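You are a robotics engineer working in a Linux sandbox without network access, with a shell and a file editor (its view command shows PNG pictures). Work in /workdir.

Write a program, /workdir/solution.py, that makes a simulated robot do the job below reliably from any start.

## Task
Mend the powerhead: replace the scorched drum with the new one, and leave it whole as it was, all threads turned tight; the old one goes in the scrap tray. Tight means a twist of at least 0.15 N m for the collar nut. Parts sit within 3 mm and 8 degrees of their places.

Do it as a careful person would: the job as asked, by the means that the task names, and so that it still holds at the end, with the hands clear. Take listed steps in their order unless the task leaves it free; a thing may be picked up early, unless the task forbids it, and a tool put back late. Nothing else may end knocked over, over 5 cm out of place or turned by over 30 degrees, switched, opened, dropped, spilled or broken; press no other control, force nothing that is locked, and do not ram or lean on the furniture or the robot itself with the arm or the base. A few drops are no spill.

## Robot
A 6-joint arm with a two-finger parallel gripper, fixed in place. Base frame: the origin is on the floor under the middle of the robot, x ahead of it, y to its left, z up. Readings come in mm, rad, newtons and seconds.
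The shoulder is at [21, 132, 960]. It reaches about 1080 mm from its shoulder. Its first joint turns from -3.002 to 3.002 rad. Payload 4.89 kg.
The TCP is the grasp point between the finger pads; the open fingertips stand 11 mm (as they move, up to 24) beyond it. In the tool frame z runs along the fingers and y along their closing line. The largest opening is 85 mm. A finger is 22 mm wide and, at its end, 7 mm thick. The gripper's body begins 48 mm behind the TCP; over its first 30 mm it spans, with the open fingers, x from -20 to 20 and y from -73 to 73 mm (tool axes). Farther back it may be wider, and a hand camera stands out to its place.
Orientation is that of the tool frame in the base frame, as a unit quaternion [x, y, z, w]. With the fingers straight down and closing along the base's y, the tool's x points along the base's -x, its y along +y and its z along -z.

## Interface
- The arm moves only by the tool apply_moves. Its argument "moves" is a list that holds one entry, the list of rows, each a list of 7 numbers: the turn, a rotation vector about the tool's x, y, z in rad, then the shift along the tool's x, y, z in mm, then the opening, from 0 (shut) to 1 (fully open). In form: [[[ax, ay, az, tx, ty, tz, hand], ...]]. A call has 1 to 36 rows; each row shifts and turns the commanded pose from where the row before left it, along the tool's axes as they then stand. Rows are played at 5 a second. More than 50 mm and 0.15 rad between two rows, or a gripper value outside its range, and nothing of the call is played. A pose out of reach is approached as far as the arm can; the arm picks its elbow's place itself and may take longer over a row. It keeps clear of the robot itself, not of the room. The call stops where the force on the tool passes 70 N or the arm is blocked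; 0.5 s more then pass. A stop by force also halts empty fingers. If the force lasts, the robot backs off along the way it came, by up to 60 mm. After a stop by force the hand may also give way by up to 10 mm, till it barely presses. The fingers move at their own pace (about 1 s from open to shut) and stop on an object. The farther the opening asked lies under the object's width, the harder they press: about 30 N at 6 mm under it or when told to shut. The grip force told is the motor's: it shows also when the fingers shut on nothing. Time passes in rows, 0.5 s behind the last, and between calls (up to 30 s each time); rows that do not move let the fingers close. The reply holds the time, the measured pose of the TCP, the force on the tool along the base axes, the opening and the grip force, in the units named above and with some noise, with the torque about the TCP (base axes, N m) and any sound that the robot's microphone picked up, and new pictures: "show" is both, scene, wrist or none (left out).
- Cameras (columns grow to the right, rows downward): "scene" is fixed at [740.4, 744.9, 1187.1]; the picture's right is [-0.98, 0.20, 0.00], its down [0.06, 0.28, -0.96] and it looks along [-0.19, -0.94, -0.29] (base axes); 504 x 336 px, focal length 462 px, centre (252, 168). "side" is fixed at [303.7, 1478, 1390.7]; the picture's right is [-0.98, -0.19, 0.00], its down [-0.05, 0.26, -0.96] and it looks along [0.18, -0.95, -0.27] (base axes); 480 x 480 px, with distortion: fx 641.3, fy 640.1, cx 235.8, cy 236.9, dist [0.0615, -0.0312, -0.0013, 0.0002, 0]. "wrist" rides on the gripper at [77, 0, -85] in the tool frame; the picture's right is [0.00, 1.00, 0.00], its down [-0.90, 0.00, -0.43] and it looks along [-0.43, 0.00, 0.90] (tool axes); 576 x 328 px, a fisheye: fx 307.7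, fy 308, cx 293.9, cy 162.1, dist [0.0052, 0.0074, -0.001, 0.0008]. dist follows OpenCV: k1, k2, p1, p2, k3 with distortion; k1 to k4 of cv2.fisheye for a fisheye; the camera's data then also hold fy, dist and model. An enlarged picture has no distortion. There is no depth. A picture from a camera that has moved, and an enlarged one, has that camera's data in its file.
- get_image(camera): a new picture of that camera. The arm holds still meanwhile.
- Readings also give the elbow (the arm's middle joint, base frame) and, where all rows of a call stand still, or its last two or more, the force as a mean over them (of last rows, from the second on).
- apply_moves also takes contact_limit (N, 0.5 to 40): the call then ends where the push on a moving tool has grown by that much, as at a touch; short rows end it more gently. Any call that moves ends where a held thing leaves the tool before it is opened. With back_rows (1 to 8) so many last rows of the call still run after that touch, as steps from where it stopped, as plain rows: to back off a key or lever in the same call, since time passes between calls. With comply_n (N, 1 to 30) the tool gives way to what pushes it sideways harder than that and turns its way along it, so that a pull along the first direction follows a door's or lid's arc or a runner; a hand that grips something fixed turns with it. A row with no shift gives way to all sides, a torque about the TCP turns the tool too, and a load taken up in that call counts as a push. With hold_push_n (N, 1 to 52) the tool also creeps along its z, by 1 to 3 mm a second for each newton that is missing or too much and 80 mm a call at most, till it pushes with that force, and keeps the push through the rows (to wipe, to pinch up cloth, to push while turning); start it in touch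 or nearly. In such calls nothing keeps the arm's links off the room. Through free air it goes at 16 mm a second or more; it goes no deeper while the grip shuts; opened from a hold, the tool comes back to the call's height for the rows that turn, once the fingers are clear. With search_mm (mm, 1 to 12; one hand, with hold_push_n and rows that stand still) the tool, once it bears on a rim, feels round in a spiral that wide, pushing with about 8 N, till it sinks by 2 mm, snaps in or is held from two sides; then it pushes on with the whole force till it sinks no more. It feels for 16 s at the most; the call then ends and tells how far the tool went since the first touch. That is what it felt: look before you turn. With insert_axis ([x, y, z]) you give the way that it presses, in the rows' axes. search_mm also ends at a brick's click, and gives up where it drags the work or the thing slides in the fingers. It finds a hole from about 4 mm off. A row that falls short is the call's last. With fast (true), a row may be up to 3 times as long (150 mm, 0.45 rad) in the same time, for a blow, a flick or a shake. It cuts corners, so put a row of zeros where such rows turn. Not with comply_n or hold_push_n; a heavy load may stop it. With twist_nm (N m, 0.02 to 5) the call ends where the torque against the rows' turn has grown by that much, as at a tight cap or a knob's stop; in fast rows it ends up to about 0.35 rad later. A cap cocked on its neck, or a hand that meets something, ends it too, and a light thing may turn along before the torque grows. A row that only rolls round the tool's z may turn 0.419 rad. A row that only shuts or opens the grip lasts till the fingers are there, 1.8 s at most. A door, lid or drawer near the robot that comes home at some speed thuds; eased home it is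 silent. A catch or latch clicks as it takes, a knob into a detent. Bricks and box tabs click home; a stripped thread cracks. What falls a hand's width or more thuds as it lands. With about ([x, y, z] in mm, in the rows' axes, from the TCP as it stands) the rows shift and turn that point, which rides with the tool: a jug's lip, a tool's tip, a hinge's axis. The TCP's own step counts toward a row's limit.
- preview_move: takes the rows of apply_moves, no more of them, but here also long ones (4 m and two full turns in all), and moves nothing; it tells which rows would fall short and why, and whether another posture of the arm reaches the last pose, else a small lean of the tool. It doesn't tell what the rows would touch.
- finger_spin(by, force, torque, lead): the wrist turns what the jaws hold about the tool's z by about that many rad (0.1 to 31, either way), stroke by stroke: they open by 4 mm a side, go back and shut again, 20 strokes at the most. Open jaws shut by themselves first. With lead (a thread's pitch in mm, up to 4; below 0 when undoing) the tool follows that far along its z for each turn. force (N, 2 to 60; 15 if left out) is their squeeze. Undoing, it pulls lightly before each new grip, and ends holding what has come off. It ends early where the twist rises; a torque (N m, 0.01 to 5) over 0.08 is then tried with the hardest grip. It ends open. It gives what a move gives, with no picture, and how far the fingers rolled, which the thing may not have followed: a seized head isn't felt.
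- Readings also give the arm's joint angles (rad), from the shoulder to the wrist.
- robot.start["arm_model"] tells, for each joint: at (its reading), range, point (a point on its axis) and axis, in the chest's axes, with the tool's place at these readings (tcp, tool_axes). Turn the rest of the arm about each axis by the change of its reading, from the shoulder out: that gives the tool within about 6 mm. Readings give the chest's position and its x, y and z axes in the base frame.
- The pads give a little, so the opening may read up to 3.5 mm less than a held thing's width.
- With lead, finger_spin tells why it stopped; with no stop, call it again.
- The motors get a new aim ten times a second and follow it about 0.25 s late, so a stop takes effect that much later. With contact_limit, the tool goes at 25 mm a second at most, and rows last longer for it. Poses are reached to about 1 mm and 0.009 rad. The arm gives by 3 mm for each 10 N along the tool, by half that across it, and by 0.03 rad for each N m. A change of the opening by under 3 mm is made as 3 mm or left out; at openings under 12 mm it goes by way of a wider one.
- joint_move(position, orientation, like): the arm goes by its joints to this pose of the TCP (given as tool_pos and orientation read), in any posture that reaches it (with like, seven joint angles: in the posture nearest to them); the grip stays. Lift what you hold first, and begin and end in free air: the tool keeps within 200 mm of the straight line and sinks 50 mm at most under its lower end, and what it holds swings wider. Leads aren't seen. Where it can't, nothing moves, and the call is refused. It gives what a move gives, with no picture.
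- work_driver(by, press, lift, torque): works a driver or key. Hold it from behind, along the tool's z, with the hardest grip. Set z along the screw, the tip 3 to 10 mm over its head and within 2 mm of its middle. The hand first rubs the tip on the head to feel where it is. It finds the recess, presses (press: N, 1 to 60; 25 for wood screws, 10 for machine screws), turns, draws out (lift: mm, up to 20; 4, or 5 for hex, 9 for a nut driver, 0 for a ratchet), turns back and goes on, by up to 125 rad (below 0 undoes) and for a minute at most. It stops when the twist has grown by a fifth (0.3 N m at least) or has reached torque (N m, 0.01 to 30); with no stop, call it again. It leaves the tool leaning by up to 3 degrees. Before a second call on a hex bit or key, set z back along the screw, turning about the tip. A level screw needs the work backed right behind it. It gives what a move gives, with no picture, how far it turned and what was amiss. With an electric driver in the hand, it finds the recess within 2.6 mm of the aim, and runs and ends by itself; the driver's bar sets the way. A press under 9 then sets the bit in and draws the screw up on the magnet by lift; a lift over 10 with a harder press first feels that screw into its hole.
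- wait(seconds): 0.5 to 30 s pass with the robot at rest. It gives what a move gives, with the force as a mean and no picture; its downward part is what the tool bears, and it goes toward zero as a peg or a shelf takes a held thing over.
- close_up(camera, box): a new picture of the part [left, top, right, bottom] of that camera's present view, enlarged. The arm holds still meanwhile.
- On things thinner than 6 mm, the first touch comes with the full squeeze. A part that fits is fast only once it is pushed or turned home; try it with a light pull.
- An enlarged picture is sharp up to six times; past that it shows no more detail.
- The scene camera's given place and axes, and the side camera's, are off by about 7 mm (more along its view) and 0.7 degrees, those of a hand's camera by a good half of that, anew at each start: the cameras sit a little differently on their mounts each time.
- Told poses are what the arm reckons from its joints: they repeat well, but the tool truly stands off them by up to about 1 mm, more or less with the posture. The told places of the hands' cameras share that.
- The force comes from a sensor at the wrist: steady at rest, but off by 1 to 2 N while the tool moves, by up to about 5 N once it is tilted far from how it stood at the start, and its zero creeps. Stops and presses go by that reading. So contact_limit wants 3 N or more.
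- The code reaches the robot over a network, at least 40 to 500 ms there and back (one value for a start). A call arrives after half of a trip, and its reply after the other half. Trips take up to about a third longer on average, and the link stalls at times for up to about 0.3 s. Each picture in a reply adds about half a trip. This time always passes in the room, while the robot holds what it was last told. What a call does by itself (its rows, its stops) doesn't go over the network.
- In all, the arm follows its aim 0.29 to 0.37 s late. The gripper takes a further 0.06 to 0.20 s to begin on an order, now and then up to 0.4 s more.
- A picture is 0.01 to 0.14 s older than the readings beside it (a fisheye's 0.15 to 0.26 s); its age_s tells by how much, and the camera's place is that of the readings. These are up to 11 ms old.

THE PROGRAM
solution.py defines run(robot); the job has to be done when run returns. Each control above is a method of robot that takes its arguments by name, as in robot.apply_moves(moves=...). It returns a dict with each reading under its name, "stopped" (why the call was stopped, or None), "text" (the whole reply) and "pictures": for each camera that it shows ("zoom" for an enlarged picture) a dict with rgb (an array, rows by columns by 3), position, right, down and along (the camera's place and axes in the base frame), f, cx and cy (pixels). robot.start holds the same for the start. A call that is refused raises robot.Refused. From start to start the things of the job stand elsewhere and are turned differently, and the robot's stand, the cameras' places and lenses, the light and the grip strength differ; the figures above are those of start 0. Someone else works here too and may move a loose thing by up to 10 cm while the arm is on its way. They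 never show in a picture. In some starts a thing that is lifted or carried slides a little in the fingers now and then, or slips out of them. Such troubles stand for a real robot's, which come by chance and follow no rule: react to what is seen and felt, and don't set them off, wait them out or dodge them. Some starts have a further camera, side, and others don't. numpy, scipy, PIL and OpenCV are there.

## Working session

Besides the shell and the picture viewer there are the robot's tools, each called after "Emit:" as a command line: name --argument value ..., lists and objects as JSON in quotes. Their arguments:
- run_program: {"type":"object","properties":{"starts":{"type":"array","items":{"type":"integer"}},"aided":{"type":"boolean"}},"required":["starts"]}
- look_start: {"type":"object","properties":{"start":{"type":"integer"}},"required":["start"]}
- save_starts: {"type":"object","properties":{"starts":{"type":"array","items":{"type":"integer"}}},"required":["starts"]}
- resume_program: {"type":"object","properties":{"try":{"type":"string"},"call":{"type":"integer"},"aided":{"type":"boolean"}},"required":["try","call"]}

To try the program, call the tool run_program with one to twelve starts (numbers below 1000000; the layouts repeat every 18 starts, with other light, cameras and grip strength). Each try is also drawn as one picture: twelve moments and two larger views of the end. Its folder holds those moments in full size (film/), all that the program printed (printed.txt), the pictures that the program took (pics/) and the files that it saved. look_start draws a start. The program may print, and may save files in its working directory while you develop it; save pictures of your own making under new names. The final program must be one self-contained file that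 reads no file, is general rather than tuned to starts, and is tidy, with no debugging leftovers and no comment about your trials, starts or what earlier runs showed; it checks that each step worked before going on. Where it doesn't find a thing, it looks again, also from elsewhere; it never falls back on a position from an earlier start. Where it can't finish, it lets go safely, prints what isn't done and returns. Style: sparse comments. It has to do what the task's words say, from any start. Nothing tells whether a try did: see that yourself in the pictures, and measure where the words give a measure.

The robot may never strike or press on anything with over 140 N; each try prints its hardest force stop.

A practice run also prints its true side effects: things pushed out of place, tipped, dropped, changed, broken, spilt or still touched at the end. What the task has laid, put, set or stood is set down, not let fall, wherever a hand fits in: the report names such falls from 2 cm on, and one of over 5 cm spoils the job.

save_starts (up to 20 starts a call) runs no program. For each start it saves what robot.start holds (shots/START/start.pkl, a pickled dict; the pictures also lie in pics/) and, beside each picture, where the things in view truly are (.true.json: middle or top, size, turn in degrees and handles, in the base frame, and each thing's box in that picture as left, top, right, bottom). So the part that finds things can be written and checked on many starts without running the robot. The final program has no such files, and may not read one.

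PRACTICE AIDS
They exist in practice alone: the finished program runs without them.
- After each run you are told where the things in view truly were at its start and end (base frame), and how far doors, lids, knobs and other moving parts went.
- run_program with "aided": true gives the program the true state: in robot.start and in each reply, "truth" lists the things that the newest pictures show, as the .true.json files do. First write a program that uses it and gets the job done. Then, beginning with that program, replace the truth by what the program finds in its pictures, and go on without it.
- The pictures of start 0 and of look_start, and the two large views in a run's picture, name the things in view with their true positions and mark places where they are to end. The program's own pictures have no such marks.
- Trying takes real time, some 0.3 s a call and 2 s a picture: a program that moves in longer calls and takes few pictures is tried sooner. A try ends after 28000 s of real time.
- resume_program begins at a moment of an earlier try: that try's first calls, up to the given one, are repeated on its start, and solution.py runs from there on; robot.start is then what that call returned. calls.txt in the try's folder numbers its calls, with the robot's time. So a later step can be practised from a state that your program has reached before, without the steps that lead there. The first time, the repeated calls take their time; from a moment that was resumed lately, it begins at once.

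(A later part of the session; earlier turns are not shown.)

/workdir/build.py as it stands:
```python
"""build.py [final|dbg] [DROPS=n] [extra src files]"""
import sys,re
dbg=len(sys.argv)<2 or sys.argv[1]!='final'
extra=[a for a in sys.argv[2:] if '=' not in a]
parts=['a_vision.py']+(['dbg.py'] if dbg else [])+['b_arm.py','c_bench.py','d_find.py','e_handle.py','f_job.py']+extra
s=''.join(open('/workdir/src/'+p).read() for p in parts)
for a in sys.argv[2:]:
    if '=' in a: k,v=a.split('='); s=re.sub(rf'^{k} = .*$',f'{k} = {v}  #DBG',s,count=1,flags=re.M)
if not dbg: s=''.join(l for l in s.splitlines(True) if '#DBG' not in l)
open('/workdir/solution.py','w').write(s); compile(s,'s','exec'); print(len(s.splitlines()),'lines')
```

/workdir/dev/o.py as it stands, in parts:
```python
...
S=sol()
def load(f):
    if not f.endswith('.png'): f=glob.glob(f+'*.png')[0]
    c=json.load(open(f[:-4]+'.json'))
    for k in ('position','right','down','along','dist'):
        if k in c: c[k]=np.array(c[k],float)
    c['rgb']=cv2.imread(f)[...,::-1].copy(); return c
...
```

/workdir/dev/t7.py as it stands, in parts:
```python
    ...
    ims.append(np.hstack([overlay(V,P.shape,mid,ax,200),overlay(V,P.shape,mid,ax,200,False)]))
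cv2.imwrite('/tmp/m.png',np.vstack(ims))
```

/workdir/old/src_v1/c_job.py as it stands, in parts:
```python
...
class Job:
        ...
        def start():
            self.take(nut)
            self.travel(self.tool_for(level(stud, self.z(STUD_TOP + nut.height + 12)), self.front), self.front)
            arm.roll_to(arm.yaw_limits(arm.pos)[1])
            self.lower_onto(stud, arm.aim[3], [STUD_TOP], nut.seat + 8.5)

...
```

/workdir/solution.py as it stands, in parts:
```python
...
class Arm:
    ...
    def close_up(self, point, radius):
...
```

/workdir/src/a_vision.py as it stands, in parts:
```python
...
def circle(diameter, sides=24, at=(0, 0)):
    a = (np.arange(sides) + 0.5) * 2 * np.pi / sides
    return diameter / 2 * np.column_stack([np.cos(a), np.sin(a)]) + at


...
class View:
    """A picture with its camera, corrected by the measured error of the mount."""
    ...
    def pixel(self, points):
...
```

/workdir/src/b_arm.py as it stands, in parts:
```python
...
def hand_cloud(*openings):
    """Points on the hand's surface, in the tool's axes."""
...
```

```bash
cd /workdir && cat src/f_job.py; cat dev/dr.py; cat dev/cov.py; cat dev/ed.py
```

```text
# ---------------------------------------------------------------- the job

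class Job(Handler):

    def get_ready(self):
        self.find_powerhead()
        self.feel_height()
        self.calibrate()
        self.survey(STATIONS)
        self.find_board()
        self.find_leaflet()
        if not self.sight_tray(self.earlier[STATIONS[0]][0]):
            self.find_tray()
        self.find_new_drum()
        at = self.frame.at
        shelf = self.board or Frame(at(280, -15, -BOARD_TOP), self.frame.yaw)
        self.sprocket.home, self.washer.home, self.collar.home = (
            shelf.at(u, v, BOARD_TOP) for u, v in ((-3, 23), (55, 27), (55, -25)))
        end = self.frame.local(shelf.origin)[0] + 80
        self.nuts[0].home, self.nuts[1].home, self.cover.home = at(end + 45, 30), at(end + 45, -30), at(end + 190, 25)

    # ---- taking apart

    def regrip_rows(self, way):
        """Open, turn back for a stroke that way, and shut on the nut again, with the pull or push on it eased."""
        arm = self.arm
        arm.opening = self.held.width + 9
        back = np.trunc(arm.room(-way) / SIXTH) * SIXTH
        rows = arm.still() + arm.roll_rows(back, np.clip(0.2 * (arm.force[2] - 1), -0.8, 0.8)) + arm.still()
        arm.opening = 0.
        return rows + arm.still()

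    def unscrew(self, nut):
        arm = self.arm
        left = (self.z(nut.seat + THREAD) - self.carried().pos[2]) / PITCH * 2 * np.pi
        for _ in range(14):
            if left < 2 and not arm.shift(UP * 4, step=1, touch=5) and arm.force[2] > -4:
                return
            rows = self.regrip_rows(1) if arm.room(1) < 1 else []
            stroke = arm.room(1)
            arm.play(rows + arm.roll_rows(0.3, step=0.1) + arm.roll_rows(stroke - 0.3, stroke * PITCH / 2 / np.pi))
            self.check_grip()
            left -= stroke
        raise Trouble('a collar nut does not come off')

    def pick(self, part):
        self.take(part)
        threaded = part in self.nuts and any(np.linalg.norm(self.carried().pos - stud) < THREAD + 4 for stud in self.studs)
        if threaded:
            self.unscrew(part)
        self.lift_out()
        if threaded:
            self.arm.roll_to(self.front)

    def park(self, part):
        self.pick(part)
        self.set_down(part.home, self.usual_yaw(part))

    def take_off(self, part):
        self.again(part, lambda: self.park(part))
        if part is self.cover:
            self.survey(STATIONS[5:0:-1] + STATIONS[:5:-1])

    def in_tray(self, drum):
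        view = self.look_from(STATIONS[0])
        if not self.sight_tray(view):
            self.find_tray()
            view = self.arm.picture()
        fit = measure(view, drum.outline, self.tray.at(0, 0, TRAY_FLOOR + drum.height), 30, drum.yaw, SIXTH / 2, 3)
        show('in tray', fit, drum.name)  #DBG
        drum.lost = fit.score < 0.35
        if not drum.lost:
            drum.put(fit.pos, fit.yaw)
        return not drum.lost

    def over_tray(self, height):
        """The place in the tray for the held drum, and the lean with which the arm reaches that high over it."""
        arm = self.arm
        place = self.tray.at(0, 0, TRAY_FLOOR)
        outward = level(place - arm.shoulder, 0) / apart(place, arm.shoulder)
        for angle in np.arange(0, 0.7, 0.03):
            lean, spot = np.cross(outward, UP) * angle, place - outward * (8 if angle else 0)
            high = self.resting_tcp(spot + UP * height, tool_axes(self.front, lean))
            if arm.reaches(high, lean):
                return spot, lean, high
        raise Trouble('the scrap tray is out of reach')

    def scrap(self):
        drum = self.old_drum

        def step():
            self.pick(drum)
            for _ in range(4):
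                _, lean, high = self.over_tray(65)
                self.travel(high, self.front, lean)
                expected = self.tray.origin
                if not self.sight_tray(self.arm.picture()):
                    self.find_tray()
                if apart(expected, self.tray.origin) < 8:
                    break
            place, lean, _ = self.over_tray(65)
            self.set_down(place, self.front, lean)
            if not self.in_tray(drum):
                raise Retry('the scorched drum is not in the tray')

        self.again(drum, step)

    # ---- putting together

    def follow_slide(self):
        """See whether the held part has slid along the fingers, and allow for it."""
        arm, part = self.arm, self.carried()
        view = arm.close_up(part.pos, part.radius + 9)
        self.carried()
        fit = measure(view, part.outline, part.pos, 1.5, part.yaw)
        show(f'inhand {part.name} {apart(fit.pos, part.pos):.2f}', fit, part.name)  #DBG
        if fit.score > 0.4 and apart(fit.pos, part.pos) < 0.6:
            return
        slid = best(match(view, part.outline, part.pos - UP * d, 0.4, 5, (part.yaw,)) for d in np.arange(-1, part.depth, 0.4))
        show(f'SLID {part.name} {slid.pos[2] - part.pos[2]:.2f}', slid, part.name)  #DBG
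        if slid.score > 0.4:
            self.grasp = (slid.pos - arm.pos) @ arm.axes

    def lower_onto(self, axis, gates, seat):
        """Lower the held part along an axis, lined up anew above each gate, until its top is at seat."""
        arm, part = self.arm, self.held

        def at(top):
            return level(axis, self.z(top)) - tool_axes(arm.aim[3]) @ self.grasp

        def short():
            return self.carried().pos[2] - self.z(seat)

        self.follow_slide()
        for attempt in range(3):
            for gate in gates:
                above = at(gate + part.height + 2)
                if above[2] < arm.aim[2] + 4 and not arm.move(above, step=4, touch=6):
                    arm.settle(above)
            arm.move(at(seat - 3.8), step=2, touch=6)
            if 1 < short() < 4:
                arm.move(at(seat - 1.5), step=2, rest=2)
            note('lowered', part.name, 'short', round(short(), 1), 'xy', loc(part.pos) - loc(axis), arm.force)  #DBG
            if short() < 1.2:
                return
            if attempt == 1:
                arm.play(arm.still(2), hold_push_n=9., search_mm=2.5)
                arm.aim = arm.pose.copy()
            else:
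                arm.shift(UP * 2)
        self.park(part)
        raise Retry(f'the {part.name} does not go home')

    def bring_over(self, axis, top, yaw):
        self.travel(level(axis, self.z(top + self.held.height + 14)) - tool_axes(yaw) @ self.grasp, yaw)

    def check_seated(self, part, axis, seat):
        part.put(level(axis, self.z(seat)), self.carried().yaw)
        self.withdraw(part.width)
        fit = self.see(part, 4, 0.15)
        show(f'fitted {part.name} {apart(fit.pos, axis):.2f}', fit, part.name)  #DBG
        if fit.score < 0.35 or apart(fit.pos, axis) > 1.8:
            part.lost = True
            raise Retry(f'the {part.name} does not sit right')
        part.put(part.pos, fit.yaw)

    def fit(self, part, axis, gates, yaw=0., proud=0.):
        def step():
            self.pick(part)
            hand = self.usual_yaw(part)
            if part.period:
                hand = nearest(yaw + self.arm.yaw - self.carried().yaw, hand, part.period)
            self.bring_over(axis, gates[0], hand)
            self.lower_onto(axis, gates, part.seat + proud)
            self.check_seated(part, axis, part.seat + proud)

        self.again(part, step)

    def fit_new_drum(self):
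        self.measure_shaft()
        self.fit(self.new_drum, self.shaft, [SHAFT_TOP - 8], self.frame.yaw)

    def holds_fast(self, part):
        """Try the part with a light pull; if it comes along, it stays in the fingers."""
        arm = self.arm
        self.take(part)
        start, idle = arm.aim[:3].copy(), min(arm.force[2], 0)
        for _ in range(5):
            arm.shift(UP, rest=2)
            if arm.force[2] < idle - 2.5:
                arm.move(start)
                self.withdraw(part.width)
                return True
        return False

    def fit_collar(self):
        arm, collar = self.arm, self.collar
        for push in (30, 38, 38):
            self.fit(collar, self.shaft, [SHAFT_TOP], proud=COLLAR_SNAP)
            collar.put(level(self.shaft, self.z(collar.seat)), collar.yaw)
            arm.opening = 8.
            tips_on_top = collar.pos + UP * tip_length(arm.opening)
            arm.move(tips_on_top + UP * 6, rest=3)
            arm.move(tips_on_top - UP * 0.5 * push, step=1, touch=push)
            arm.move(tips_on_top + UP * 14)
            if self.again(collar, lambda: self.holds_fast(collar)):
                return
        raise Trouble('the retaining collar does not snap home')

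    def tighten(self):
        """Turn on in small steps until the twist is there, or the jaws begin to ride over the nut's corners."""
        arm = self.arm
        *opened, shut = self.regrip_rows(-1)
        arm.play(opened)
        idle, twist = arm.torque[2], 0.
        arm.play([shut])
        width = arm.width
        for _ in range(24):
            arm.play(arm.roll_rows(-0.05))
            twist = max(twist, arm.torque[2] - idle)
            if twist > TWIST_AIMED or arm.width > width + 1:
                break
        note('twist', round(twist, 2), 'idle', idle, width, arm.width, arm.reply['grip_force'])  #DBG
        return twist > TWIST_NEEDED

    def screw_on(self, nut, stud):
        arm = self.arm

        def step():
            self.pick(nut)
            self.bring_over(stud, STUD_TOP, self.front)
            arm.roll_to(arm.yaw_limits(arm.pos)[1])
            self.lower_onto(stud, [STUD_TOP], nut.seat + THREAD + 0.6)
            arm.shift(-UP * 0.8)
            for count in range(12):
                rows = self.regrip_rows(-1) if count else []
                stroke = arm.room(-1)
                arm.play(rows + arm.roll_rows(stroke, stroke * PITCH / 2 / np.pi, 0.41 if count < 6 else 0.1), twist_nm=0.12)
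                self.check_grip()
                if arm.stopped and self.tighten():
                    self.check_seated(nut, stud, nut.seat)
                    arm.roll_to(self.front)
                    return
            raise Retry('a collar nut does not get tight')

        self.again(nut, step)

    def finish(self):
        if not self.in_tray(self.old_drum):
            self.scrap()

    def steps(self):
        return [
            ('find the powerhead, the tray and the new drum', self.get_ready),
            ('undo the outer collar nut', lambda: self.take_off(self.nuts[1])),
            ('undo the inner collar nut', lambda: self.take_off(self.nuts[0])),
            ('take off the cover', lambda: self.take_off(self.cover)),
            ('take off the retaining collar', lambda: self.take_off(self.collar)),
            ('take off the cup washer', lambda: self.take_off(self.washer)),
            ('take off the rim sprocket', lambda: self.take_off(self.sprocket)),
            ('put the scorched drum in the tray', self.scrap),
            ('fit the new drum', self.fit_new_drum),
            ('fit the rim sprocket', lambda: self.fit(self.sprocket, self.shaft, [SHAFT_TOP, HUB_TOP], self.new_drum.yaw)),
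            ('fit the cup washer', lambda: self.fit(self.washer, self.shaft, [SHAFT_TOP])),
            ('push on the retaining collar', self.fit_collar),
            ('fit the cover', lambda: self.fit(self.cover, self.frame.at(*BLOCK), [STUD_TOP], self.frame.yaw)),
            ('tighten the inner collar nut', lambda: self.screw_on(self.nuts[0], self.studs[0])),
            ('tighten the outer collar nut', lambda: self.screw_on(self.nuts[1], self.studs[1])),
            ('check the scrap tray', self.finish)]

    def stand_clear(self):
        """Lower whatever is held until it touches, let go, and raise the hand."""
        arm = self.arm
        if self.held:
            try:
                arm.shift(-UP * 250, step=4, touch=4)
            except Slipped:
                pass
            self.withdraw(arm.width)
        arm.move(arm.within_reach(level(arm.aim, max(arm.aim[2], BENCH_GUESS + 240))))


def run(robot):
    job = Job(robot)
    DBG['job'] = job; plan_drops(robot)  #DBG
    todo = job.steps()
    try:
        while todo:
            note('=====', todo[0][0])  #DBG
            todo[0][1]()
            todo.pop(0)
        print('Done: the new drum is fitted, both nuts are tight, and the scorched drum is in the tray.')
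    except (Trouble, robot.Refused) as trouble:
        print(f'Stopped: {trouble}. Not done:', '; '.join(name for name, _ in todo))
        note('STOP', trouble); robot.get_image(camera='scene')  #DBG
    try:
        job.stand_clear()
    except (Trouble, robot.Refused) as trouble:
        print('The hand could not be drawn clear:', trouble)
"""one line per drill/slip episode"""
import sys,re
run=sys.argv[1]
for s in sys.argv[2:]:
    print('#####',s); out=''
    for no,l in enumerate(open(f'runs/{run}_start{s}/log.txt'),1):
        l=re.sub(r'\s+',' ',l); l=l.replace('[ ','[')
        if l.startswith('====='):
            if 'RETRY' in out or 'insp' in out or 'STOP' in out: print(out)
            out=f'L{no} {l[6:]}'; skipped=0
        elif l.startswith('RETRY'): out+=' RETRY('+l.split('[')[0].split(' ',3)[3][-22:]+'['+l.split('[')[-1]+')'
        elif l.startswith('inspect'):
            m=re.match(r'inspect \D+(\d+) at .* s=(\S+) c=(\S+) \[(.*?)\] tilt (\d+)',l)
            if float(m[2])>0.5 and float(m[3])>0.25:
                p=[float(x) for x in m[4].split()]
                T=[([float(x) for x in a.split()],t) for a,t in re.findall(r'T\[(.*?)\] y\S+ t(\d+)',l)]
                T=min(T,key=lambda t:sum((a-b)**2 for a,b in zip(t[0],p))) if T else None
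                e=sum((a-b)**2 for a,b in zip(T[0],p))**.5 if T else -1
                out+=f" {'.'*min(skipped,30)}insp#{m[1]}({p[0]:.0f},{p[1]:.0f},{p[2]:.0f} t{m[5]}/{T and T[1]} e{e:.0f} s{m[2]})"; skipped=0
            else: skipped+=1
        elif l.startswith('rescue'): out+=' R'+re.search(r'slant (\S+)',l)[1]
        elif l.startswith('turn up'): out+=' U'+'/'.join(l.split()[2:4])
        elif l.startswith('RESCUE'): out+=' FAIL('+' '.join(l.split()[-2:])+')'
        elif l.startswith('no grip'): out+=' NOGRIP'
        elif l.startswith('nudge'): out+=' NUDGE'
        elif l.startswith(('STOP','RECOV')): out+=' '+l
    if 'RETRY' in out or 'insp' in out or 'STOP' in out: print(out)
import sys,time; sys.path.insert(0,'/workdir/dev')
from ds import *
from multiprocessing import Pool
def job(start='12'):
    st=pickle.load(open(f'shots/{start}/start.pkl','rb'))
    class R: start=st; Refused=Exception
    J=S.Job(R); F,_=calib(f'runs/020_start{start}'); J.frame=F
    J.board=S.Frame(F.at(280,-15),F.yaw); J.tray=S.Frame(F.at(-225,89),F.yaw); J.leaflet=S.Frame(F.at(83,130),F.yaw-0.1)
    J.new_drum.put(F.at(-250,-40,27.5),0)
    return J,F
def stage(J,F,name):
    order=['nut','cover','collar','washer','sprocket','old_drum']; k=order.index(name)
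    home=dict(cover=(550,25,40),collar=(335,-40,21),washer=(335,12,15.5),sprocket=(277,8,19))
    J.nuts[0].put(F.at(77,0,145) if k==0 else F.at(405,30,13),0); J.nuts[1].put(F.at(405,-30,13),0)
    for i,n in enumerate(order[1:],1):
        p=getattr(J,n); p.put(F.at(*(home[n] if i<k else S.BLOCK if n=='cover' else (0,0,p.seat))),F.yaw)
    return J.nuts[1] if k==0 else getattr(J,name)
def rest(J,F,part,rng,us,vs):
    th=J.obstacles(part)
    while True:
        kind=rng.choice(['up','down','side'],p=[.5,.25,.25] if part.height>9.5 else [.55,.4,.05])
        ax=S.turn(rng.uniform(0,7))@S.Rot.from_rotvec([dict(up=0,down=np.pi,side=np.pi/2)[kind],0,0]).as_matrix()@S.turn(rng.uniform(0,7))
        if part.reversible and ax[2,2]<0: ax=ax*[1,-1,-1]
        p=F.at(rng.uniform(*us),rng.uniform(*vs)); p[2]=th.floors(p[None])[0]
        c=part.shape.turned(ax); mid=p-[0,0,c[:,2].min()]
        if th.gaps(mid+c+[0,0,.3]).min()>0 and th.support(p,3)==p[2] and th.floors((mid+part.shape.inside@ax.T)).max()<=p[2]:
            part.pos,part.axes=mid-ax@part.shape.middle,ax; return kind,F.local(mid)
def one(a):
    name,seed=a; J,F=job(); part=stage(J,F,name); rng=np.random.default_rng(seed)
    kind,l=rest(J,F,part,rng,(-260,60) if name=='old_drum' else (60 if name=='nut' else 0,260),(-60,70)); t=time.time()
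    g=J.best_grip(part,[])
    return name,kind,l,g and (round(np.degrees(g.slant)),round(np.degrees(np.arccos(-g.axes[2,2]))),round(g.cost,1)),time.time()-t
if __name__=='__main__':
    with Pool(2) as p: R=p.map(one,[(n,s) for n in sys.argv[2:] for s in range(int(sys.argv[1]))],1)
    for n in sys.argv[2:]:
        r=[x for x in R if x[0]==n]; print(n,sum(x[3] is not None for x in r),'/',len(r),'t max',round(max(x[4] for x in r)),'fail:',[(str(x[1]),*x[2].round().astype(int).tolist()) for x in r if x[3] is None])
def sub(f,*pairs):
    f='/workdir/src/'+f; s=open(f).read()
    for a,b in pairs:
        assert s.count(a)==1,(f,a,s.count(a))
        s=s.replace(a,b)
    open(f,'w').write(s)
def cut(f,a,b,new):
    f='/workdir/src/'+f; s=open(f).read(); i=s.index(a); j=s.index(b,i) if b else len(s)
    open(f,'w').write(s[:i]+new+s[j:])
```

```bash
cd /workdir && sed -n 478,530p runs/023_start6/log.txt | cut -c1-230; echo ......; sed -n 583,625p runs/023_start8/log.txt | cut -c1-230
```

```text
  [1100] settle<grip n=1  p=[229.7   9.4  42.1] d=[ 0.2 -0.1  0.1] yaw=150 f=[ 0.9 -0.7  0.3] tz=0.02 w=42.0  
  [1102] fingers<shut_on n=2  p=[229.7   9.4  42.5] d=[ 0.2 -0.1 -0.3] yaw=150 f=[ 0.78 -0.68  0.61] tz=0.02 w=29.3  
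hold [ 0.21 -0.09 18.96] 29.3
gripped cup washer #175: [230.    9.1  23.5] yaw=-0.4 s=0.52 T[229.7   8.2  20.8] y-139 t0 z[738.0, 744.0]
hold [ 0.42 -0.13 18.96] 29.3
  [1103] lift_out<pick n=1 [12.0] p=[229.5   9.2  47.3] d=[ 0.4  0.1 -0.1] yaw=150 f=[ 0.6 -0.6  0. ] tz=0.01 w=29.3  
  [1106] travel<touch_down n=9  p=[335.5  13.6  47.1] d=[-0.3 -0.2 -0.6] yaw=134 f=[ 0.45 -0.66 -0.28] tz=0.02 w=29.3  
  [1108] touch_down<set_down n=7 [4.0] p=[335.4  14.   34.6] d=[-0.2 -0.6 -5.1] yaw=134 f=[ 0.7 -1.   0.9] tz=0.01 w=29.3 stopped in row 7: the force on the tool changed  
set down cup washer off by 0.0
  [1109] fingers<withdraw n=2  p=[335.4  14.   34.6] d=[0. 0. 0.] yaw=134 f=[ 0.88 -0.84  0.57] tz=0.01 w=41.3  
  [1111] withdraw<let_go n=3  p=[335.2  13.3  62.7] d=[ 0.2  0.7 -0.1] yaw=135 f=[ 0.7  -0.3   0.22] tz=-0.01 w=41.3  
RECOVERED
===== drill rim sprocket 0
  [1115] travel<spot n=15  p=[ -0.4  -1.3 163.4] d=[ 0.4  1.3 -0.4] yaw=135 f=[ 0.88 -0.66  0.01] tz=0.04 w=56.4  
spot rim sprocket #176: [ -0.   -0.1 113. ] yaw=-134.9 s=0.67 T[ -0.   -0.6 108.8] y-135 t0 z[824.0, 833.0]
  [1116] grip<take n=2  p=[ -0.2  -1.5 142. ] d=[0.2 1.4 0. ] yaw=135 f=[ 0.5 -0.3  0.4] tz=0.04 w=48.5  
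  [1118] grip<take n=4 [5.0] p=[ -0.2  -1.1 129. ] d=[ 0.2  1.  -0.4] yaw=135 f=[ 0.5 -0.9  0.4] tz=0.03 w=48.5  
  [1119] settle<grip n=1  p=[  0.6  -0.2 127.9] d=[-0.6  0.1 -0.1] yaw=135 f=[ 0.4 -0.5  0. ] tz=0.02 w=48.5  
  [1120] settle<grip n=1  p=[  0.2  -0.1 127.8] d=[-0.2  0.   0. ] yaw=135 f=[ 0.4 -0.7 -0.2] tz=0.02 w=48.5  
  [1121] fingers<shut_on n=2  p=[  0.3  -0.1 128. ] d=[-0.3  0.  -0.2] yaw=135 f=[ 0.28 -0.62  0.08] tz=0.01 w=36.0  
hold [ 0.06  0.42 14.96] 36.0
gripped rim sprocket #177: [  0.3   0.1 113. ] yaw=-136.5 s=0.58 T[ -0.   -0.6 108.8] y-135 t0 z[824.0, 833.0]
hold [-0.2   0.06 14.96] 36.0
  [1123] lift_out<pick n=6 [12.0] p=[  0.3  -0.3 155.3] d=[-0.3  0.2 -0.2] yaw=135 f=[ 0.7 -0.6 -0.1] tz=0.01 w=36.0  
  [1124] lift_out<pick n=1 [12.0] p=[  0.3  -0.4 160.3] d=[-0.3  0.3 -0.2] yaw=135 f=[ 0.4 -0.7 -0.5] tz=0.01 w=36.0  
  [1130] travel<touch_down n=16  p=[242.8   8.1  80.7] d=[ 34.6   0.6 -34.7] yaw=135 f=[ 0.86 -0.47  0.33] tz=0.02 w=0.0 FORCED: left the tool 
RETRY rim sprocket a part slipped out of the fingers [242.8   8.1  80.7]
  [1132] travel<views_of n=8  p=[177.1  58.1 136.5] d=[0.6 0.3 0.5] yaw=134 f=[ 0.33 -0.78  0.27] tz=0.03 w=85.2  
  [1135] travel<views_of n=7  p=[242.6 -22.1 111.9] d=[0.1 0.5 0.3] yaw=135 f=[ 0.22 -0.54  0.11] tz=0.02 w=85.2  
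  [1137] travel<views_of n=7  p=[308.   58.9 111.9] d=[-0.3 -0.5  0.3] yaw=135 f=[ 0.85 -0.87  0.06] tz=0.0 w=85.2  
inspect rim sprocket 180 at [242.7   8.4  19.2] s=0.13 c=0.01 [267.5  29.4  15.1] tilt 75 T[186.6   3.1   9.8] y-130 t20 z[720.0, 741.0]
  [1143] travel<look_from n=9  p=[180.5 -40.3 240.2] d=[-0.5  0.3 -0.2] yaw=135 f=[0.4  0.02 0.1 ] tz=0.01 w=85.2  
changes 181 (180, -40, 240) [[185.0, 14.0], [180.0, 87.0], [-88.0, 56.0]] [0.73 0.43 0.13] T[186.6   3.1   9.8] y-130 t20 z[720.0, 741.0]
  [1146] travel<views_of n=10  p=[120.2  60.6 137. ] d=[-0.1 -0.2  0. ] yaw=135 f=[ 0.46 -0.76  0.11] tz=0.03 w=85.2  
  [1149] travel<views_of n=8  p=[185.  -19.9 174.5] d=[0.1 0.3 0.5] yaw=135 f=[ 0.19 -0.49 -0.01] tz=0.02 w=85.2  
  [1152] travel<views_of n=9  p=[250.5  60.4 102.9] d=[-0.4  0.  -0.7] yaw=135 f=[ 0.8  -0.61  0.19] tz=0.02 w=85.2  
inspect rim sprocket 184 at [185.1  10.4   9.2] s=0.92 c=0.95 [187.2   3.4   9.9] tilt 19 T[186.6   3.1   9.8] y-130 t20 z[720.0, 741.0]
rescue rim sprocket slant 30 w 36 cost -1.3 [186.8   3.4  29.2] [45.59  7.59 -7.44  0.  ]
  [1161] travel<rescue n=17  p=[195.3   3.5  73.3] d=[-0.2  0.1  0.2] yaw=45 f=[-0.01 -0.51  0.07] tz=0.05 w=44.4  
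  [1163] rescue<take n=11 [5.0] p=[190.9   3.7  48.4] d=[ -3.6  -0.3 -16.2] yaw=45 f=[ 0.  -0.6  0.8] tz=0.09 w=44.4 stopped in row 9: the force on the tool changed  
RESCUE FAILED the rim sprocket was missed 44.4
  [1165] fingers<withdraw n=2  p=[190.9   3.7  48.4] d=[0. 0. 0.] yaw=45 f=[ 0.36 -0.62  0.18] tz=0.06 w=47.5  
  [1166] withdraw<rescue n=3  p=[196.4   3.5  76. ] d=[-0.3  0.3 -0.1] yaw=45 f=[ 0.   -0.12  0.16] tz=0.05 w=47.5  
  [1171] travel<views_of n=17  p=[122.3  53.2 146.8] d=[-0.1  0.2  0.3] yaw=135 f=[ 0.17 -0.59  0.27] tz=0.02 w=85.2  
  [1173] travel<views_of n=7  p=[187.2 -26.9 149.8] d=[0.  0.3 0.2] yaw=135 f=[ 0.58 -0.6   0.16] tz=0.02 w=85.2  
  [1176] travel<views_of n=8  p=[252.   53.5 102.4] d=[ 0.2 -0.1 -0.2] yaw=135 f=[ 0.79 -0.85  0.23] tz=0.04 w=85.2  
inspect rim sprocket 187 at [187.2   3.4   9.2] s=0.98 c=0.95 [187.3   3.6  10.4] tilt 20 T[186.6   3.1   9.8] y-130 t20 z[720.0, 741.0]
rescue rim sprocket slant -30 w 36 cost -1.8 [186.2   3.5  26.8] [225.63   7.38  -7.22   0.  ]
  [1186] travel<rescue n=17  p=[194.5   3.8  70.7] d=[-0.2 -0.1  0.4] yaw=226 f=[ 0.14 -0.37  0.09] tz=0.06 w=44.9  
  [1189] rescue<take n=11 [5.0] p=[188.5   4.2  40.8] d=[ -1.7  -0.6 -11.1] yaw=226 f=[ 0.2 -0.5  2.4] tz=0.02 w=44.9 stopped in row 11: the force on the tool changed 
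RESCUE FAILED the rim sprocket was missed 44.9
  [1190] fingers<withdraw n=2  p=[188.5   4.3  40.8] d=[ 0.  -0.1  0. ] yaw=226 f=[ 0.17 -0.37  0.5 ] tz=0.03 w=47.5  
  [1192] withdraw<rescue n=3  p=[193.5   3.7  68.3] d=[0.  0.7 0. ] yaw=226 f=[-0.06 -0.07  0.05] tz=0.04 w=47.5  
......
===== drill rim sprocket 0
  [1320] travel<spot n=13  p=[ -0.4   0.5 163.8] d=[ 0.4 -0.5 -0.8] yaw=135 f=[-0.37  0.53 -0.41] tz=-0.01 w=55.9  
spot rim sprocket #169: [ -0.   -0.5 113. ] yaw=-135.1 s=0.76 T[  0.   -0.6 108.6] y-135 t0 z[824.0, 833.0]
  [1322] grip<take n=2  p=[  0.4   0.  142.2] d=[-0.4 -0.5 -0.2] yaw=135 f=[-0.4  0.9 -0.1] tz=-0.01 w=48.1  
  [1324] grip<take n=4 [5.0] p=[  0.2   0.  129.1] d=[-0.2 -0.5 -0.5] yaw=135 f=[-0.7  0.6  0. ] tz=0.0 w=48.1  
  [1325] settle<grip n=1  p=[ -0.7  -0.7 128.2] d=[ 0.7  0.2 -0.4] yaw=135 f=[-0.6  0.8 -0.2] tz=0.0 w=48.1  
  [1326] settle<grip n=1  p=[  0.1  -0.1 127.9] d=[-0.1 -0.4 -0.1] yaw=135 f=[-0.7  1.  -0.1] tz=-0.01 w=48.1  
  [1328] fingers<shut_on n=2  p=[  0.1  -0.1 128. ] d=[-0.1 -0.4 -0.2] yaw=135 f=[-0.63  0.89  0.14] tz=0.0 w=35.9  
hold [ 0.45  0.12 14.96] 35.9
gripped rim sprocket #170: [  0.2  -0.2 113. ] yaw=-135.1 s=0.63 T[  0.   -0.6 108.6] y-135 t0 z[824.0, 833.0]
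hold [ 0.15 -0.06 14.96] 35.9
  [1331] lift_out<pick n=6 [12.0] p=[  0.   -0.3 154.8] d=[-0.  -0.2  0.3] yaw=135 f=[-0.8  0.4 -1.6] tz=-0.01 w=35.9  
  [1332] lift_out<pick n=1 [12.0] p=[  0.2  -0.2 159.7] d=[-0.2 -0.3  0.4] yaw=135 f=[ 0.1  0.6 -0.8] tz=-0.01 w=35.9  
  [1337] travel<touch_down n=13  p=[208.7   6.8 138.8] d=[ 69.3   2.3 -92.8] yaw=135 f=[-0.29  0.53 -0.38] tz=-0.01 w=0.0 FORCED: left the tool {'heard': 'thud, thud, thud, thud'}
RETRY rim sprocket a part slipped out of the fingers [208.7   6.8 138.8]
  [1340] travel<views_of n=7  p=[143.5  56.3 149.5] d=[0.2 0.3 0.3] yaw=135 f=[-0.17  0.57 -0.76] tz=0.0 w=85.3  
  [1343] travel<views_of n=7  p=[208.9 -23.8 134.6] d=[-0.2  0.4  0.4] yaw=135 f=[-0.33 -0.04 -0.96] tz=0.0 w=85.3  
  [1346] travel<views_of n=7  p=[274.2  56.9 112.7] d=[-0.5 -0.3 -0.5] yaw=135 f=[-0.59  0.8  -1.  ] tz=-0.01 w=85.3  
inspect rim sprocket 173 at [208.7   6.6  19.2] s=0.19 c=0.04 [182.5  10.3   6.2] tilt 13 T[ 867.2  -63.5 -716.4] y-131 t0 z[0.0, 9.0]
  [1353] travel<look_from n=12  p=[180.7 -40.4 239.6] d=[-0.7  0.4  0.4] yaw=135 f=[-0.75  0.96 -0.66] tz=-0.01 w=85.3  
changes 174 (180, -40, 240) [[345.0, -34.0], [-90.0, 55.0]] [0.43 0.21] T[ 867.2  -63.5 -716.4] y-131 t0 z[0.0, 9.0]
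  [1357] travel<views_of n=10  p=[264.2   8.7 124.4] d=[ 0.6 -0.1 -0.2] yaw=135 f=[-0.18  0.93 -0.78] tz=-0.01 w=85.3  
  [1360] travel<views_of n=7  p=[329.5 -71.7 124.4] d=[ 0.3  0.3 -0.2] yaw=135 f=[-0.75  1.   -0.39] tz=-0.02 w=85.3  
  [1362] travel<views_of n=7  p=[395.3   8.7 124. ] d=[-0.5 -0.1  0.2] yaw=135 f=[-0.26  0.4  -0.57] tz=0.01 w=85.3  
inspect rim sprocket 177 at [329.8 -41.4  31.2] s=0.38 c=0.34 [328.  -68.1  33.5] tilt 90 T[ 867.2  -63.5 -716.4] y-131 t0 z[0.0, 9.0]
  [1369] travel<views_of n=8  p=[262.9 -18.  126.7] d=[ 0.1 -0.1 -0.2] yaw=135 f=[-0.34  0.63 -0.59] tz=-0.02 w=85.3  
  [1372] travel<views_of n=7  p=[327.3 -98.4 126.6] d=[ 0.7  0.3 -0.1] yaw=135 f=[-0.52  1.04 -0.77] tz=0.0 w=85.3  
  [1375] travel<views_of n=7  p=[393.3 -17.8 126. ] d=[-0.3 -0.3  0.5] yaw=135 f=[-0.47  0.74 -0.28] tz=-0.01 w=85.3  
inspect rim sprocket 180 at [328.  -68.1  33.5] s=0.10 c=0.08 [348.6 -96.3  17.2] tilt 84 T[ 867.2  -63.5 -716.4] y-131 t0 z[0.0, 9.0]
  [1383] travel<views_of n=16  p=[-51.3  41.3 217.8] d=[-1.2 -0.2 -1.2] yaw=135 f=[-0.41  0.67 -0.12] tz=-0.01 w=85.3  
  [1386] travel<views_of n=7  p=[ 13.1 -38.7 217.2] d=[-0.6 -0.2 -0.6] yaw=135 f=[-0.76  1.06 -0.32] tz=-0.01 w=85.3  
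  [1389] travel<views_of n=7  p=[ 78.4  40.6 216.8] d=[-0.9  0.5 -0.2] yaw=135 f=[-0.47  0.58 -0.06] tz=-0.01 w=85.3  
inspect rim sprocket 183 at [ 12.5  -8.9 123.6] s=0.37 c=0.03 [  4.8 -51.8 109. ] tilt 89 T[ 867.2  -63.5 -716.4] y-131 t0 z[0.0, 9.0]
  [1397] travel<look_from n=11  p=[330.4 -40.9 239.2] d=[-0.4  0.9  0.8] yaw=135 f=[-0.51  0.61 -0.67] tz=-0.01 w=85.3  
changes 184 (330, -40, 240) [[337.0, -34.0]] [0.35] T[ 867.2  -63.5 -716.4] y-131 t0 z[0.0, 9.0]
  [1401] travel<views_of n=12  p=[341.2  80.9  97. ] d=[0.  0.9 0.5] yaw=135 f=[-0.35  0.82 -0.24] tz=0.0 w=85.3  
  [1404] travel<views_of n=7  p=[406.3   1.2  96.9] d=[-0.1  0.6  0.6] yaw=135 f=[-0.71  0.5  -0.62] tz=-0.02 w=85.3  
  [1407] travel<views_of n=7  p=[471.4  81.1  97.1] d=[-0.2  0.7  0.4] yaw=134 f=[-0.01  0.41 -0.48] tz=0.0 w=85.3  
inspect rim sprocket 187 at [406.2  31.8   4.5] s=0.08 c=0.18 [444.2  15.1  25.8] tilt 59 T[ 867.2  -63.5 -716.4] y-131 t0 z[0.0, 9.0]
  [1416] travel<look_from n=22  p=[120.8 120.  299.5] d=[-0.8  0.   0.5] yaw=135 f=[-0.54  0.51 -0.08] tz=-0.01 w=85.3  
changes 188 (120, 120, 300) [] [] T[ 867.2  -63.5 -716.4] y-131 t0 z[0.0, 9.0]
  [1420] travel<look_from n=9  p=[ 30.3 -39.4 239.9] d=[-0.3 -0.6  0.1] yaw=135 f=[-0.7   0.71 -0.89] tz=-0.01 w=85.3  
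changes 189 (30, -40, 240) [[-15.0, 61.0]] [0.25] T[ 867.2  -63.5 -716.4] y-131 t0 z[0.0, 9.0]
```

```bash
cd /workdir && for r in 020; do python3 dev/dr.py $r 0 1 2 3 4 5 6 7 8 9 10 11 12 13 14 15 16 17 2>/dev/null | cut -c1-260; done; ls runs | cut -d_ -f1 | uniq -c | tr '\n' ' '
```

```text
##### 0
      1 002       1 003       1 004       1 005       1 006       1 007       1 008       1 009       6 010      12 011       1 012       2 013       2 014       2 015       1 016       1 017       1 018       1 019      12 020       4 021       6 022       4 023 
```

```bash
cd /workdir && for s in $(ls -d runs/020_* | sed 's/.*start//'); do python3 dev/dr.py 020 $s | cut -c1-260; done; for s in $(ls -d runs/011_* | sed 's/.*start//'); do grep -H -E "RETRY|STOP|left the tool" runs/011_start$s/log.txt | cut -c1-220; done; grep -h -B1 "RETRY" runs/020_*/log.txt | cut -c1-220
```

```text
##### 12
##### 13
##### 14
##### 15
##### 16
##### 2
##### 4
##### 5
##### 6
##### 7
##### 8
##### 9
runs/011_start3/log.txt:  [113.8] move<travel<set_down n=8  p=[294.39 -31.7  909.7 ] aim=[335.51 -39.37 908.9 ] yaw=135.0 f=[-0.2 -0.6 -0.2] tz=0.01 w=0.0 stopped in row 6: the held thing left the tool; the commande {'he
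runs/011_start4/log.txt:  [433.8] move<travel<lower_onto n=5  p=[280.12   6.15 882.3 ] aim=[279.64   6.77 906.4 ] yaw=135.0 f=[-0.5 -0.1 -1. ] tz=0.03 w=0.0 stopped in row 4: the held thing left the tool; the commande 
runs/011_start5/log.txt:  [251.1] move<travel<set_down n=16  p=[543.05  30.2  933.7 ] aim=[543.06  29.42 933.92] yaw=225.2 f=[ 1.   0.7 -0.1] tz=0.0 w=0.0 stopped in row 16: the held thing left the tool; the command {'he
runs/011_start5/log.txt:  [397.8] move<travel<find_tray n=9  p=[-148.57   20.74  935.1 ] aim=[-220.     30.    935.04] yaw=135.2 f=[0.4 0.4 0. ] tz=0.0 w=0.0 stopped in row 5: the held thing left the tool; the commande 
runs/011_start8/log.txt:  [250.5] move<shift<lift_to n=9 {'contact_limit': 12.0} p=[ 27.51   0.34 914.9 ] aim=[ 27.43   0.23 920.18] yaw=224.7 f=[-0.2  0.1 -0.7] tz=-0.01 w=0.0 stopped in row 8: the held thing left the t
  [398] travel<bring_over n=16  p=[-116.7  -18.2  158.1] d=[116.7  18.1  16.6] yaw=144 f=[ 0.   0.9 -1. ] tz=0.0 w=0.0 stopped in row 8: the held thing left the tool;  
RETRY new drum a part slipped out of the fingers [-116.7  -18.2  158.1]
--
  [568] travel<bring_over n=21  p=[256.7  15.7  68.4] d=[-179.7  -15.6  117.4] yaw=135 f=[0.1 0.4 0. ] tz=0.0 w=0.0 stopped in row 8: the held thing left the tool;  
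RETRY collar nut a part slipped out of the fingers [256.7  15.7  68.4]
--
  [288] travel<set_down n=21  p=[222.9   7.9  95.1] d=[112.1   3.9 -48.8] yaw=135 f=[0.1 0.7 1. ] tz=0.01 w=0.0 stopped in row 13: the held thing left the tool; {'heard': 'thud'}
RETRY cup washer a part slipped out of the fingers [222.9   7.9  95.1]
--
  [368] travel<step n=15  p=[-118.4   42.3  149.9] d=[-102.1   36.1  -36.2] yaw=135 f=[-1.3 -0.6  0.3] tz=0.05 w=0.0 stopped in row 7: the held thing left the tool;  
RETRY scorched drum a part slipped out of the fingers [-118.4   42.3  149.9]
--
  [728] travel<bring_over n=24  p=[226.5  16.9 118.9] d=[-149.5  -16.5   66.1] yaw=132 f=[-0.2  0.5 -1.2] tz=0.01 w=0.0 stopped in row 13: the held thing left the tool; 
RETRY collar nut a part slipped out of the fingers [226.5  16.9 118.9]
--
  [741] travel<bring_over n=19  p=[249.7 -13.8  83. ] d=[-125.2   14.2  102.7] yaw=134 f=[ 0.1 -0.9 -1.5] tz=0.03 w=0.0 stopped in row 9: the held thing left the tool;  
RETRY collar nut a part slipped out of the fingers [249.7 -13.8  83. ]
--
  [222] travel<set_down n=21  p=[295.3  18.3  58. ] d=[109.1  11.1 -18.6] yaw=135 f=[-0.2  0.3  0.4] tz=-0.01 w=0.0 stopped in row 14: the held thing left the tool; 
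RETRY collar nut a part slipped out of the fingers [295.3  18.3  58. ]Traceback (most recent call last):
  File "/workdir/dev/dr.py", line 14, in <module>
    if float(m[2])>0.5 and float(m[3])>0.25:
             ~^^^
TypeError: 'NoneType' object is not subscriptable
Traceback (most recent call last):
  File "/workdir/dev/dr.py", line 14, in <module>
    if float(m[2])>0.5 and float(m[3])>0.25:
             ~^^^
TypeError: 'NoneType' object is not subscriptable
Traceback (most recent call last):
  File "/workdir/dev/dr.py", line 14, in <module>
    if float(m[2])>0.5 and float(m[3])>0.25:
             ~^^^
TypeError: 'NoneType' object is not subscriptable
Traceback (most recent call last):
  File "/workdir/dev/dr.py", line 14, in <module>
    if float(m[2])>0.5 and float(m[3])>0.25:
             ~^^^
TypeError: 'NoneType' object is not subscriptable
Traceback (most recent call last):
  File "/workdir/dev/dr.py", line 14, in <module>
    if float(m[2])>0.5 and float(m[3])>0.25:
             ~^^^
TypeError: 'NoneType' object is not subscriptable
Traceback (most recent call last):
  File "/workdir/dev/dr.py", line 14, in <module>
    if float(m[2])>0.5 and float(m[3])>0.25:
             ~^^^
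TypeError: 'NoneType' object is not subscriptable
Traceback (most recent call last):
  File "/workdir/dev/dr.py", line 14, in <module>
    if float(m[2])>0.5 and float(m[3])>0.25:
             ~^^^
TypeError: 'NoneType' object is not subscriptable
```

```bash
cd /workdir && cat dev/ds.py dev/mont.py; cat > /tmp/hand.py <<'EOF'
import pickle
import numpy as np
def run(robot):
    out=[]
    cam='scene'
    P=robot.start['pictures'][cam]
    eye=np.array(P['position']); al=np.array(P['along'])
    from scipy.spatial.transform import Rotation as Rot
    pos=eye+al*480; pos[2]=eye[2]-190
    a0=np.arctan2(al[1],al[0])
    for k,(yaw,op) in enumerate(((a0-np.pi/2,0.0),(a0,0.0),(a0,0.5),(a0,1.0),(a0-np.pi,0.5))):
        R=Rot.from_rotvec([0,0,yaw]).as_matrix()@np.diag([1.,-1,-1])
        try:
            robot.joint_move(position=list(pos),orientation=list(Rot.from_matrix(R).as_quat()))
        except robot.Refused as e:
            print(e); continue
        r=robot.apply_moves(moves=[[[0,0,0,0,0,0,op]]*3])
        d=np.array(r['tool_pos'])+[0,0,100]-eye
        x=P['cx']+P['f']*(d@P['right'])/(d@al); y=P['cy']+P['f']*(d@P['down'])/(d@al)
        z=robot.close_up(camera=cam,box=[int(max(x-125,0)),int(max(y-150,0)),int(min(x+125,503)),int(min(y+150,335))])
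        out.append((r['tool_pos'],r['orientation'],r['gripper_width'],z['pictures']['zoom']))
    pickle.dump(out,open('hand.pkl','wb'))
EOF
cp /tmp/hand.py solution.py
```

```text
"""dataset of inspections: views, place, truth"""
import sys,re; sys.path.insert(0,'/workdir/dev')
from o import *
np.set_printoptions(suppress=True,precision=1,linewidth=200)
MK={'collar nut':S.make_nut,'clutch cover':S.make_cover,'retaining collar':S.make_collar,'cup washer':S.make_washer,'rim sprocket':S.make_sprocket,'scorched drum':lambda:S.make_drum('scorched drum',S.SCORCHED),'new drum':lambda:S.make_drum('new drum',S.STEEL)}
def shots(run):
    files=[f for f in sorted(glob.glob(run+'/pics/*.png'),key=lambda f:int(os.path.basename(f).split('_')[0])) if '/000_' not in f and 'scene' not in f]
    cams=[json.loads(l) for l in open(run+'/cams.txt')]
    return {c[0]:(f,c) for f,c in zip(files,cams)}
def view(run,sh,n):
    f,c=sh[n]; p=load(f); assert np.allclose(p['position'],c[6][0],atol=0.2),(run,n); p['position']=np.array(c[2]); return S.View(p,calib(run)[1])
def cases(pattern):
    out=[]
    for run in sorted(glob.glob(pattern)):
        if not os.path.exists(run+'/calib.pkl'): continue
        sh=shots(run); F,_=calib(run); board=tray=None
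        for l in open(run+'/log.txt'):
            m=re.match(r'(board|tray).* #\d+: \[(.*?)\] yaw=(\S+) s=(\S+)',l)
            if m and float(m[4])>0.3:
                p=np.array(m[2].split(),float); fr=(F.at(p[0],p[1],0),np.radians(float(m[3])))
                if m[1]=='board': board=fr
                else: tray=fr
            m=re.match(r'inspect (.*) (\d+) at \[(.*?)\]',l)
            if m:
                n=int(m[2]); place=np.array(m[3].split(),float)
                T=[t for k in (n,n-1,n-2) for t in sh[k][1][3] or [] if t['name']==m[1] and 'centre' in t]
                T=min(T,key=lambda t:np.linalg.norm(F.local(np.array(t['centre']))-place)) if T else None
                out.append(dict(run=run,n=n,name=m[1],place=place,board=board,tray=tray,true=None if T is None else (F.local(np.array(T['centre'])),T['tilt'])))
    return out
def things(c):
    F,_=calib(c['run']); g=[(F,S.POWERHEAD_BLOCKS)]
    for k,b in (('board',S.BOARD_BLOCKS),('tray',S.TRAY_BLOCKS)):
        if c[k]: g.append((S.Frame(*c[k]),b))
    return S.Obstacles(g)
def overlay(views,shape,mid,ax,size=200,draw=True):
    ims=[]
    for v in views:
        im=v.pic['rgb'][...,::-1].copy()
        pts=shape.showing(ax,v.pos-mid)[0]
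        q=v.pixel(pts+mid); c=q.mean(0); h=max(np.abs(q-c).max()*1.5,20); k=size/2/h
        im=cv2.warpAffine(im,np.array([[k,0,size/2-k*(c[0]-.5)],[0,k,size/2-k*(c[1]-.5)]]),(size,size),flags=cv2.INTER_CUBIC)
        if draw:
            for p in (q-c)*k+size/2:
                if 0<=p[0]<size and 0<=p[1]<size: im[int(p[1]),int(p[0])]=(0,0,255)
        ims.append(im)
    return np.hstack(ims)
import sys, cv2, numpy as np
def mont(files,out,cols=3,scale=1.0,label=True):
    ims=[cv2.imread(f) for f in files]
    h=max(i.shape[0] for i in ims); w=max(i.shape[1] for i in ims)
    T=[]
    for f,i in zip(files,ims):
        t=np.zeros((h,w,3),np.uint8); t[:i.shape[0],:i.shape[1]]=i
        if scale!=1: t=cv2.resize(t,None,fx=scale,fy=scale,interpolation=cv2.INTER_CUBIC if scale>1 else cv2.INTER_AREA)
        if label: cv2.putText(t,'/'.join(f.split('/')[-3::2])[-30:],(3,12),0,0.4,(0,255,255),1)
        T.append(t)
    while len(T)%cols: T.append(T[0]*0)
    cv2.imwrite(out,np.vstack([np.hstack(T[i:i+cols]) for i in range(0,len(T),cols)]))
if __name__=='__main__':
    mont(sys.argv[4:],sys.argv[1],int(sys.argv[2]),float(sys.argv[3]))
```

Emit:
run_program --starts '[0]' --aided true

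```text
start 0: the program ran to its end; ended at 20 s after 15 calls; force stops 0; side effects: none; picture: runs/024_start0/film.png
truly, at the start (base frame, mm): new drum middle [746.0, -3.0, 734.0], turned 161.0 degrees; clutch cover middle [586.0, -241.0, 846.0], turned -135.0 degrees; collar nut middle [564.0, -263.0, 859.0], turned -135.0 degrees; collar nut middle [530.0, -297.0, 859.0], turned -135.0 degrees; scorched drum middle [619.0, -209.0, 821.0], turned -135.0 degrees; scrap tray top [841.0, -113.0, 724.0], turned -135.0 degrees
truly, at the end (base frame, mm): new drum middle [746.0, -3.0, 734.0], turned 161.0 degrees; clutch cover middle [586.0, -241.0, 846.0], turned -135.0 degrees; collar nut middle [564.0, -263.0, 859.0], turned -135.0 degrees; collar nut middle [530.0, -297.0, 859.0], turned -135.0 degrees; scorched drum middle [619.0, -209.0, 821.0], turned -135.0 degrees; scrap tray top [841.0, -113.0, 724.0], turned -135.0 degrees
```

```bash
cd /workdir && python3 build.py dbg && cat dev/o.py && cat > dev/hand.py <<'EOF'
import sys; sys.path.insert(0,'/workdir/dev')
from ds import *
D=pickle.load(open('runs/024_start0/hand.pkl','rb'))
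ims=[]
for pos,q,w,p in D:
    R=S.Rot.from_quat(q).as_matrix(); v=S.View(p)
    ax=0 if abs(R[:,0]@v.axes[0])>0.7 else 1
    a=np.arange(-130,130,0.5); z=np.arange(-260,40,0.5)
    G=np.zeros((len(z),len(a),3)); G[...,ax]=a[None]; G[...,2]=z[:,None]
    pix=(v.pixel(np.array(pos)+G@R.T)-.5).astype(np.float32)
    im=cv2.remap(p['rgb'][...,::-1].copy(),pix[...,0],pix[...,1],cv2.INTER_CUBIC)
    im=(255*(im/255.)**0.6).astype(np.uint8)
    for c in S.hand_cloud(w):
        cv2.circle(im,(int((c[ax]+130)*2),int((c[2]+260)*2)),1,(0,0,255),-1)
    for t in range(-250,40,50): cv2.putText(im,str(t),(0,(t+260)*2),0,.35,(255,0,0))
    for t in range(-100,101,50): cv2.putText(im,'|'+str(t),((t+130)*2,595),0,.35,(255,0,0))
    ims.append(im)
cv2.imwrite('/tmp/m.png',np.hstack(ims[:3])); cv2.imwrite('/tmp/m2.png',np.hstack(ims[3:])); print(len(ims))
EOF
python3 dev/hand.py
```

```text
1705 lines
"""dev helpers: S = the solution's namespace, ortho views in the powerhead frame"""
import numpy as np, cv2, json, glob, sys, pickle, os
import types
def sol():
    m=types.ModuleType('S'); sys.modules['S']=m
    src=''.join(open('/workdir/src/'+p).read() for p in sorted(os.listdir('/workdir/src')) if p[1]=='_' and p.endswith('.py'))
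    m.DBG={}; exec(compile(''.join(l if '#DBG' not in l or 'alts' in l else '\n' for l in src.splitlines(True)),'S','exec'),m.__dict__); return m
S=sol()
def load(f):
    if not f.endswith('.png'): f=glob.glob(f+'*.png')[0]
    c=json.load(open(f[:-4]+'.json'))
    for k in ('position','right','down','along','dist'):
        if k in c: c[k]=np.array(c[k],float)
    c['rgb']=cv2.imread(f)[...,::-1].copy(); return c
def calib(run):
    o,yaw,mount,marks=pickle.load(open(run+'/calib.pkl','rb')); return S.Frame(o,yaw),mount
def ortho(run,name,u0,u1,v0,v1,z,s=4,grid=10):
    F,mount=calib(run); c=load(run+'/pics/'+name); V=S.View(c,mount)
    uu,vv=np.meshgrid(np.arange(u0,u1,1/s),np.arange(v1,v0,-1/s))
    P=F.origin+np.stack([uu,vv,np.full(uu.shape,z)],-1)@S.turn(F.yaw).T
    q=V.pixel(P).astype(np.float32)-0.5
    im=cv2.remap(c['rgb'],q[...,0],q[...,1],cv2.INTER_CUBIC)[...,::-1].copy()
    if grid:
        for u in range(int(np.ceil(u0/grid))*grid,int(u1),grid):
            x=int((u-u0)*s); cv2.putText(im,str(u),(x-8,10),0,0.33,(0,255,255),1)
            for v in range(int(np.ceil(v0/grid))*grid,int(v1),grid):
                y=int((v1-v)*s); cv2.drawMarker(im,(x,y),(0,255,0),cv2.MARKER_CROSS,4)
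        for v in range(int(np.ceil(v0/grid))*grid,int(v1),grid):
            cv2.putText(im,str(v),(0,int((v1-v)*s)+4),0,0.33,(0,255,255),1)
    return im
5
```

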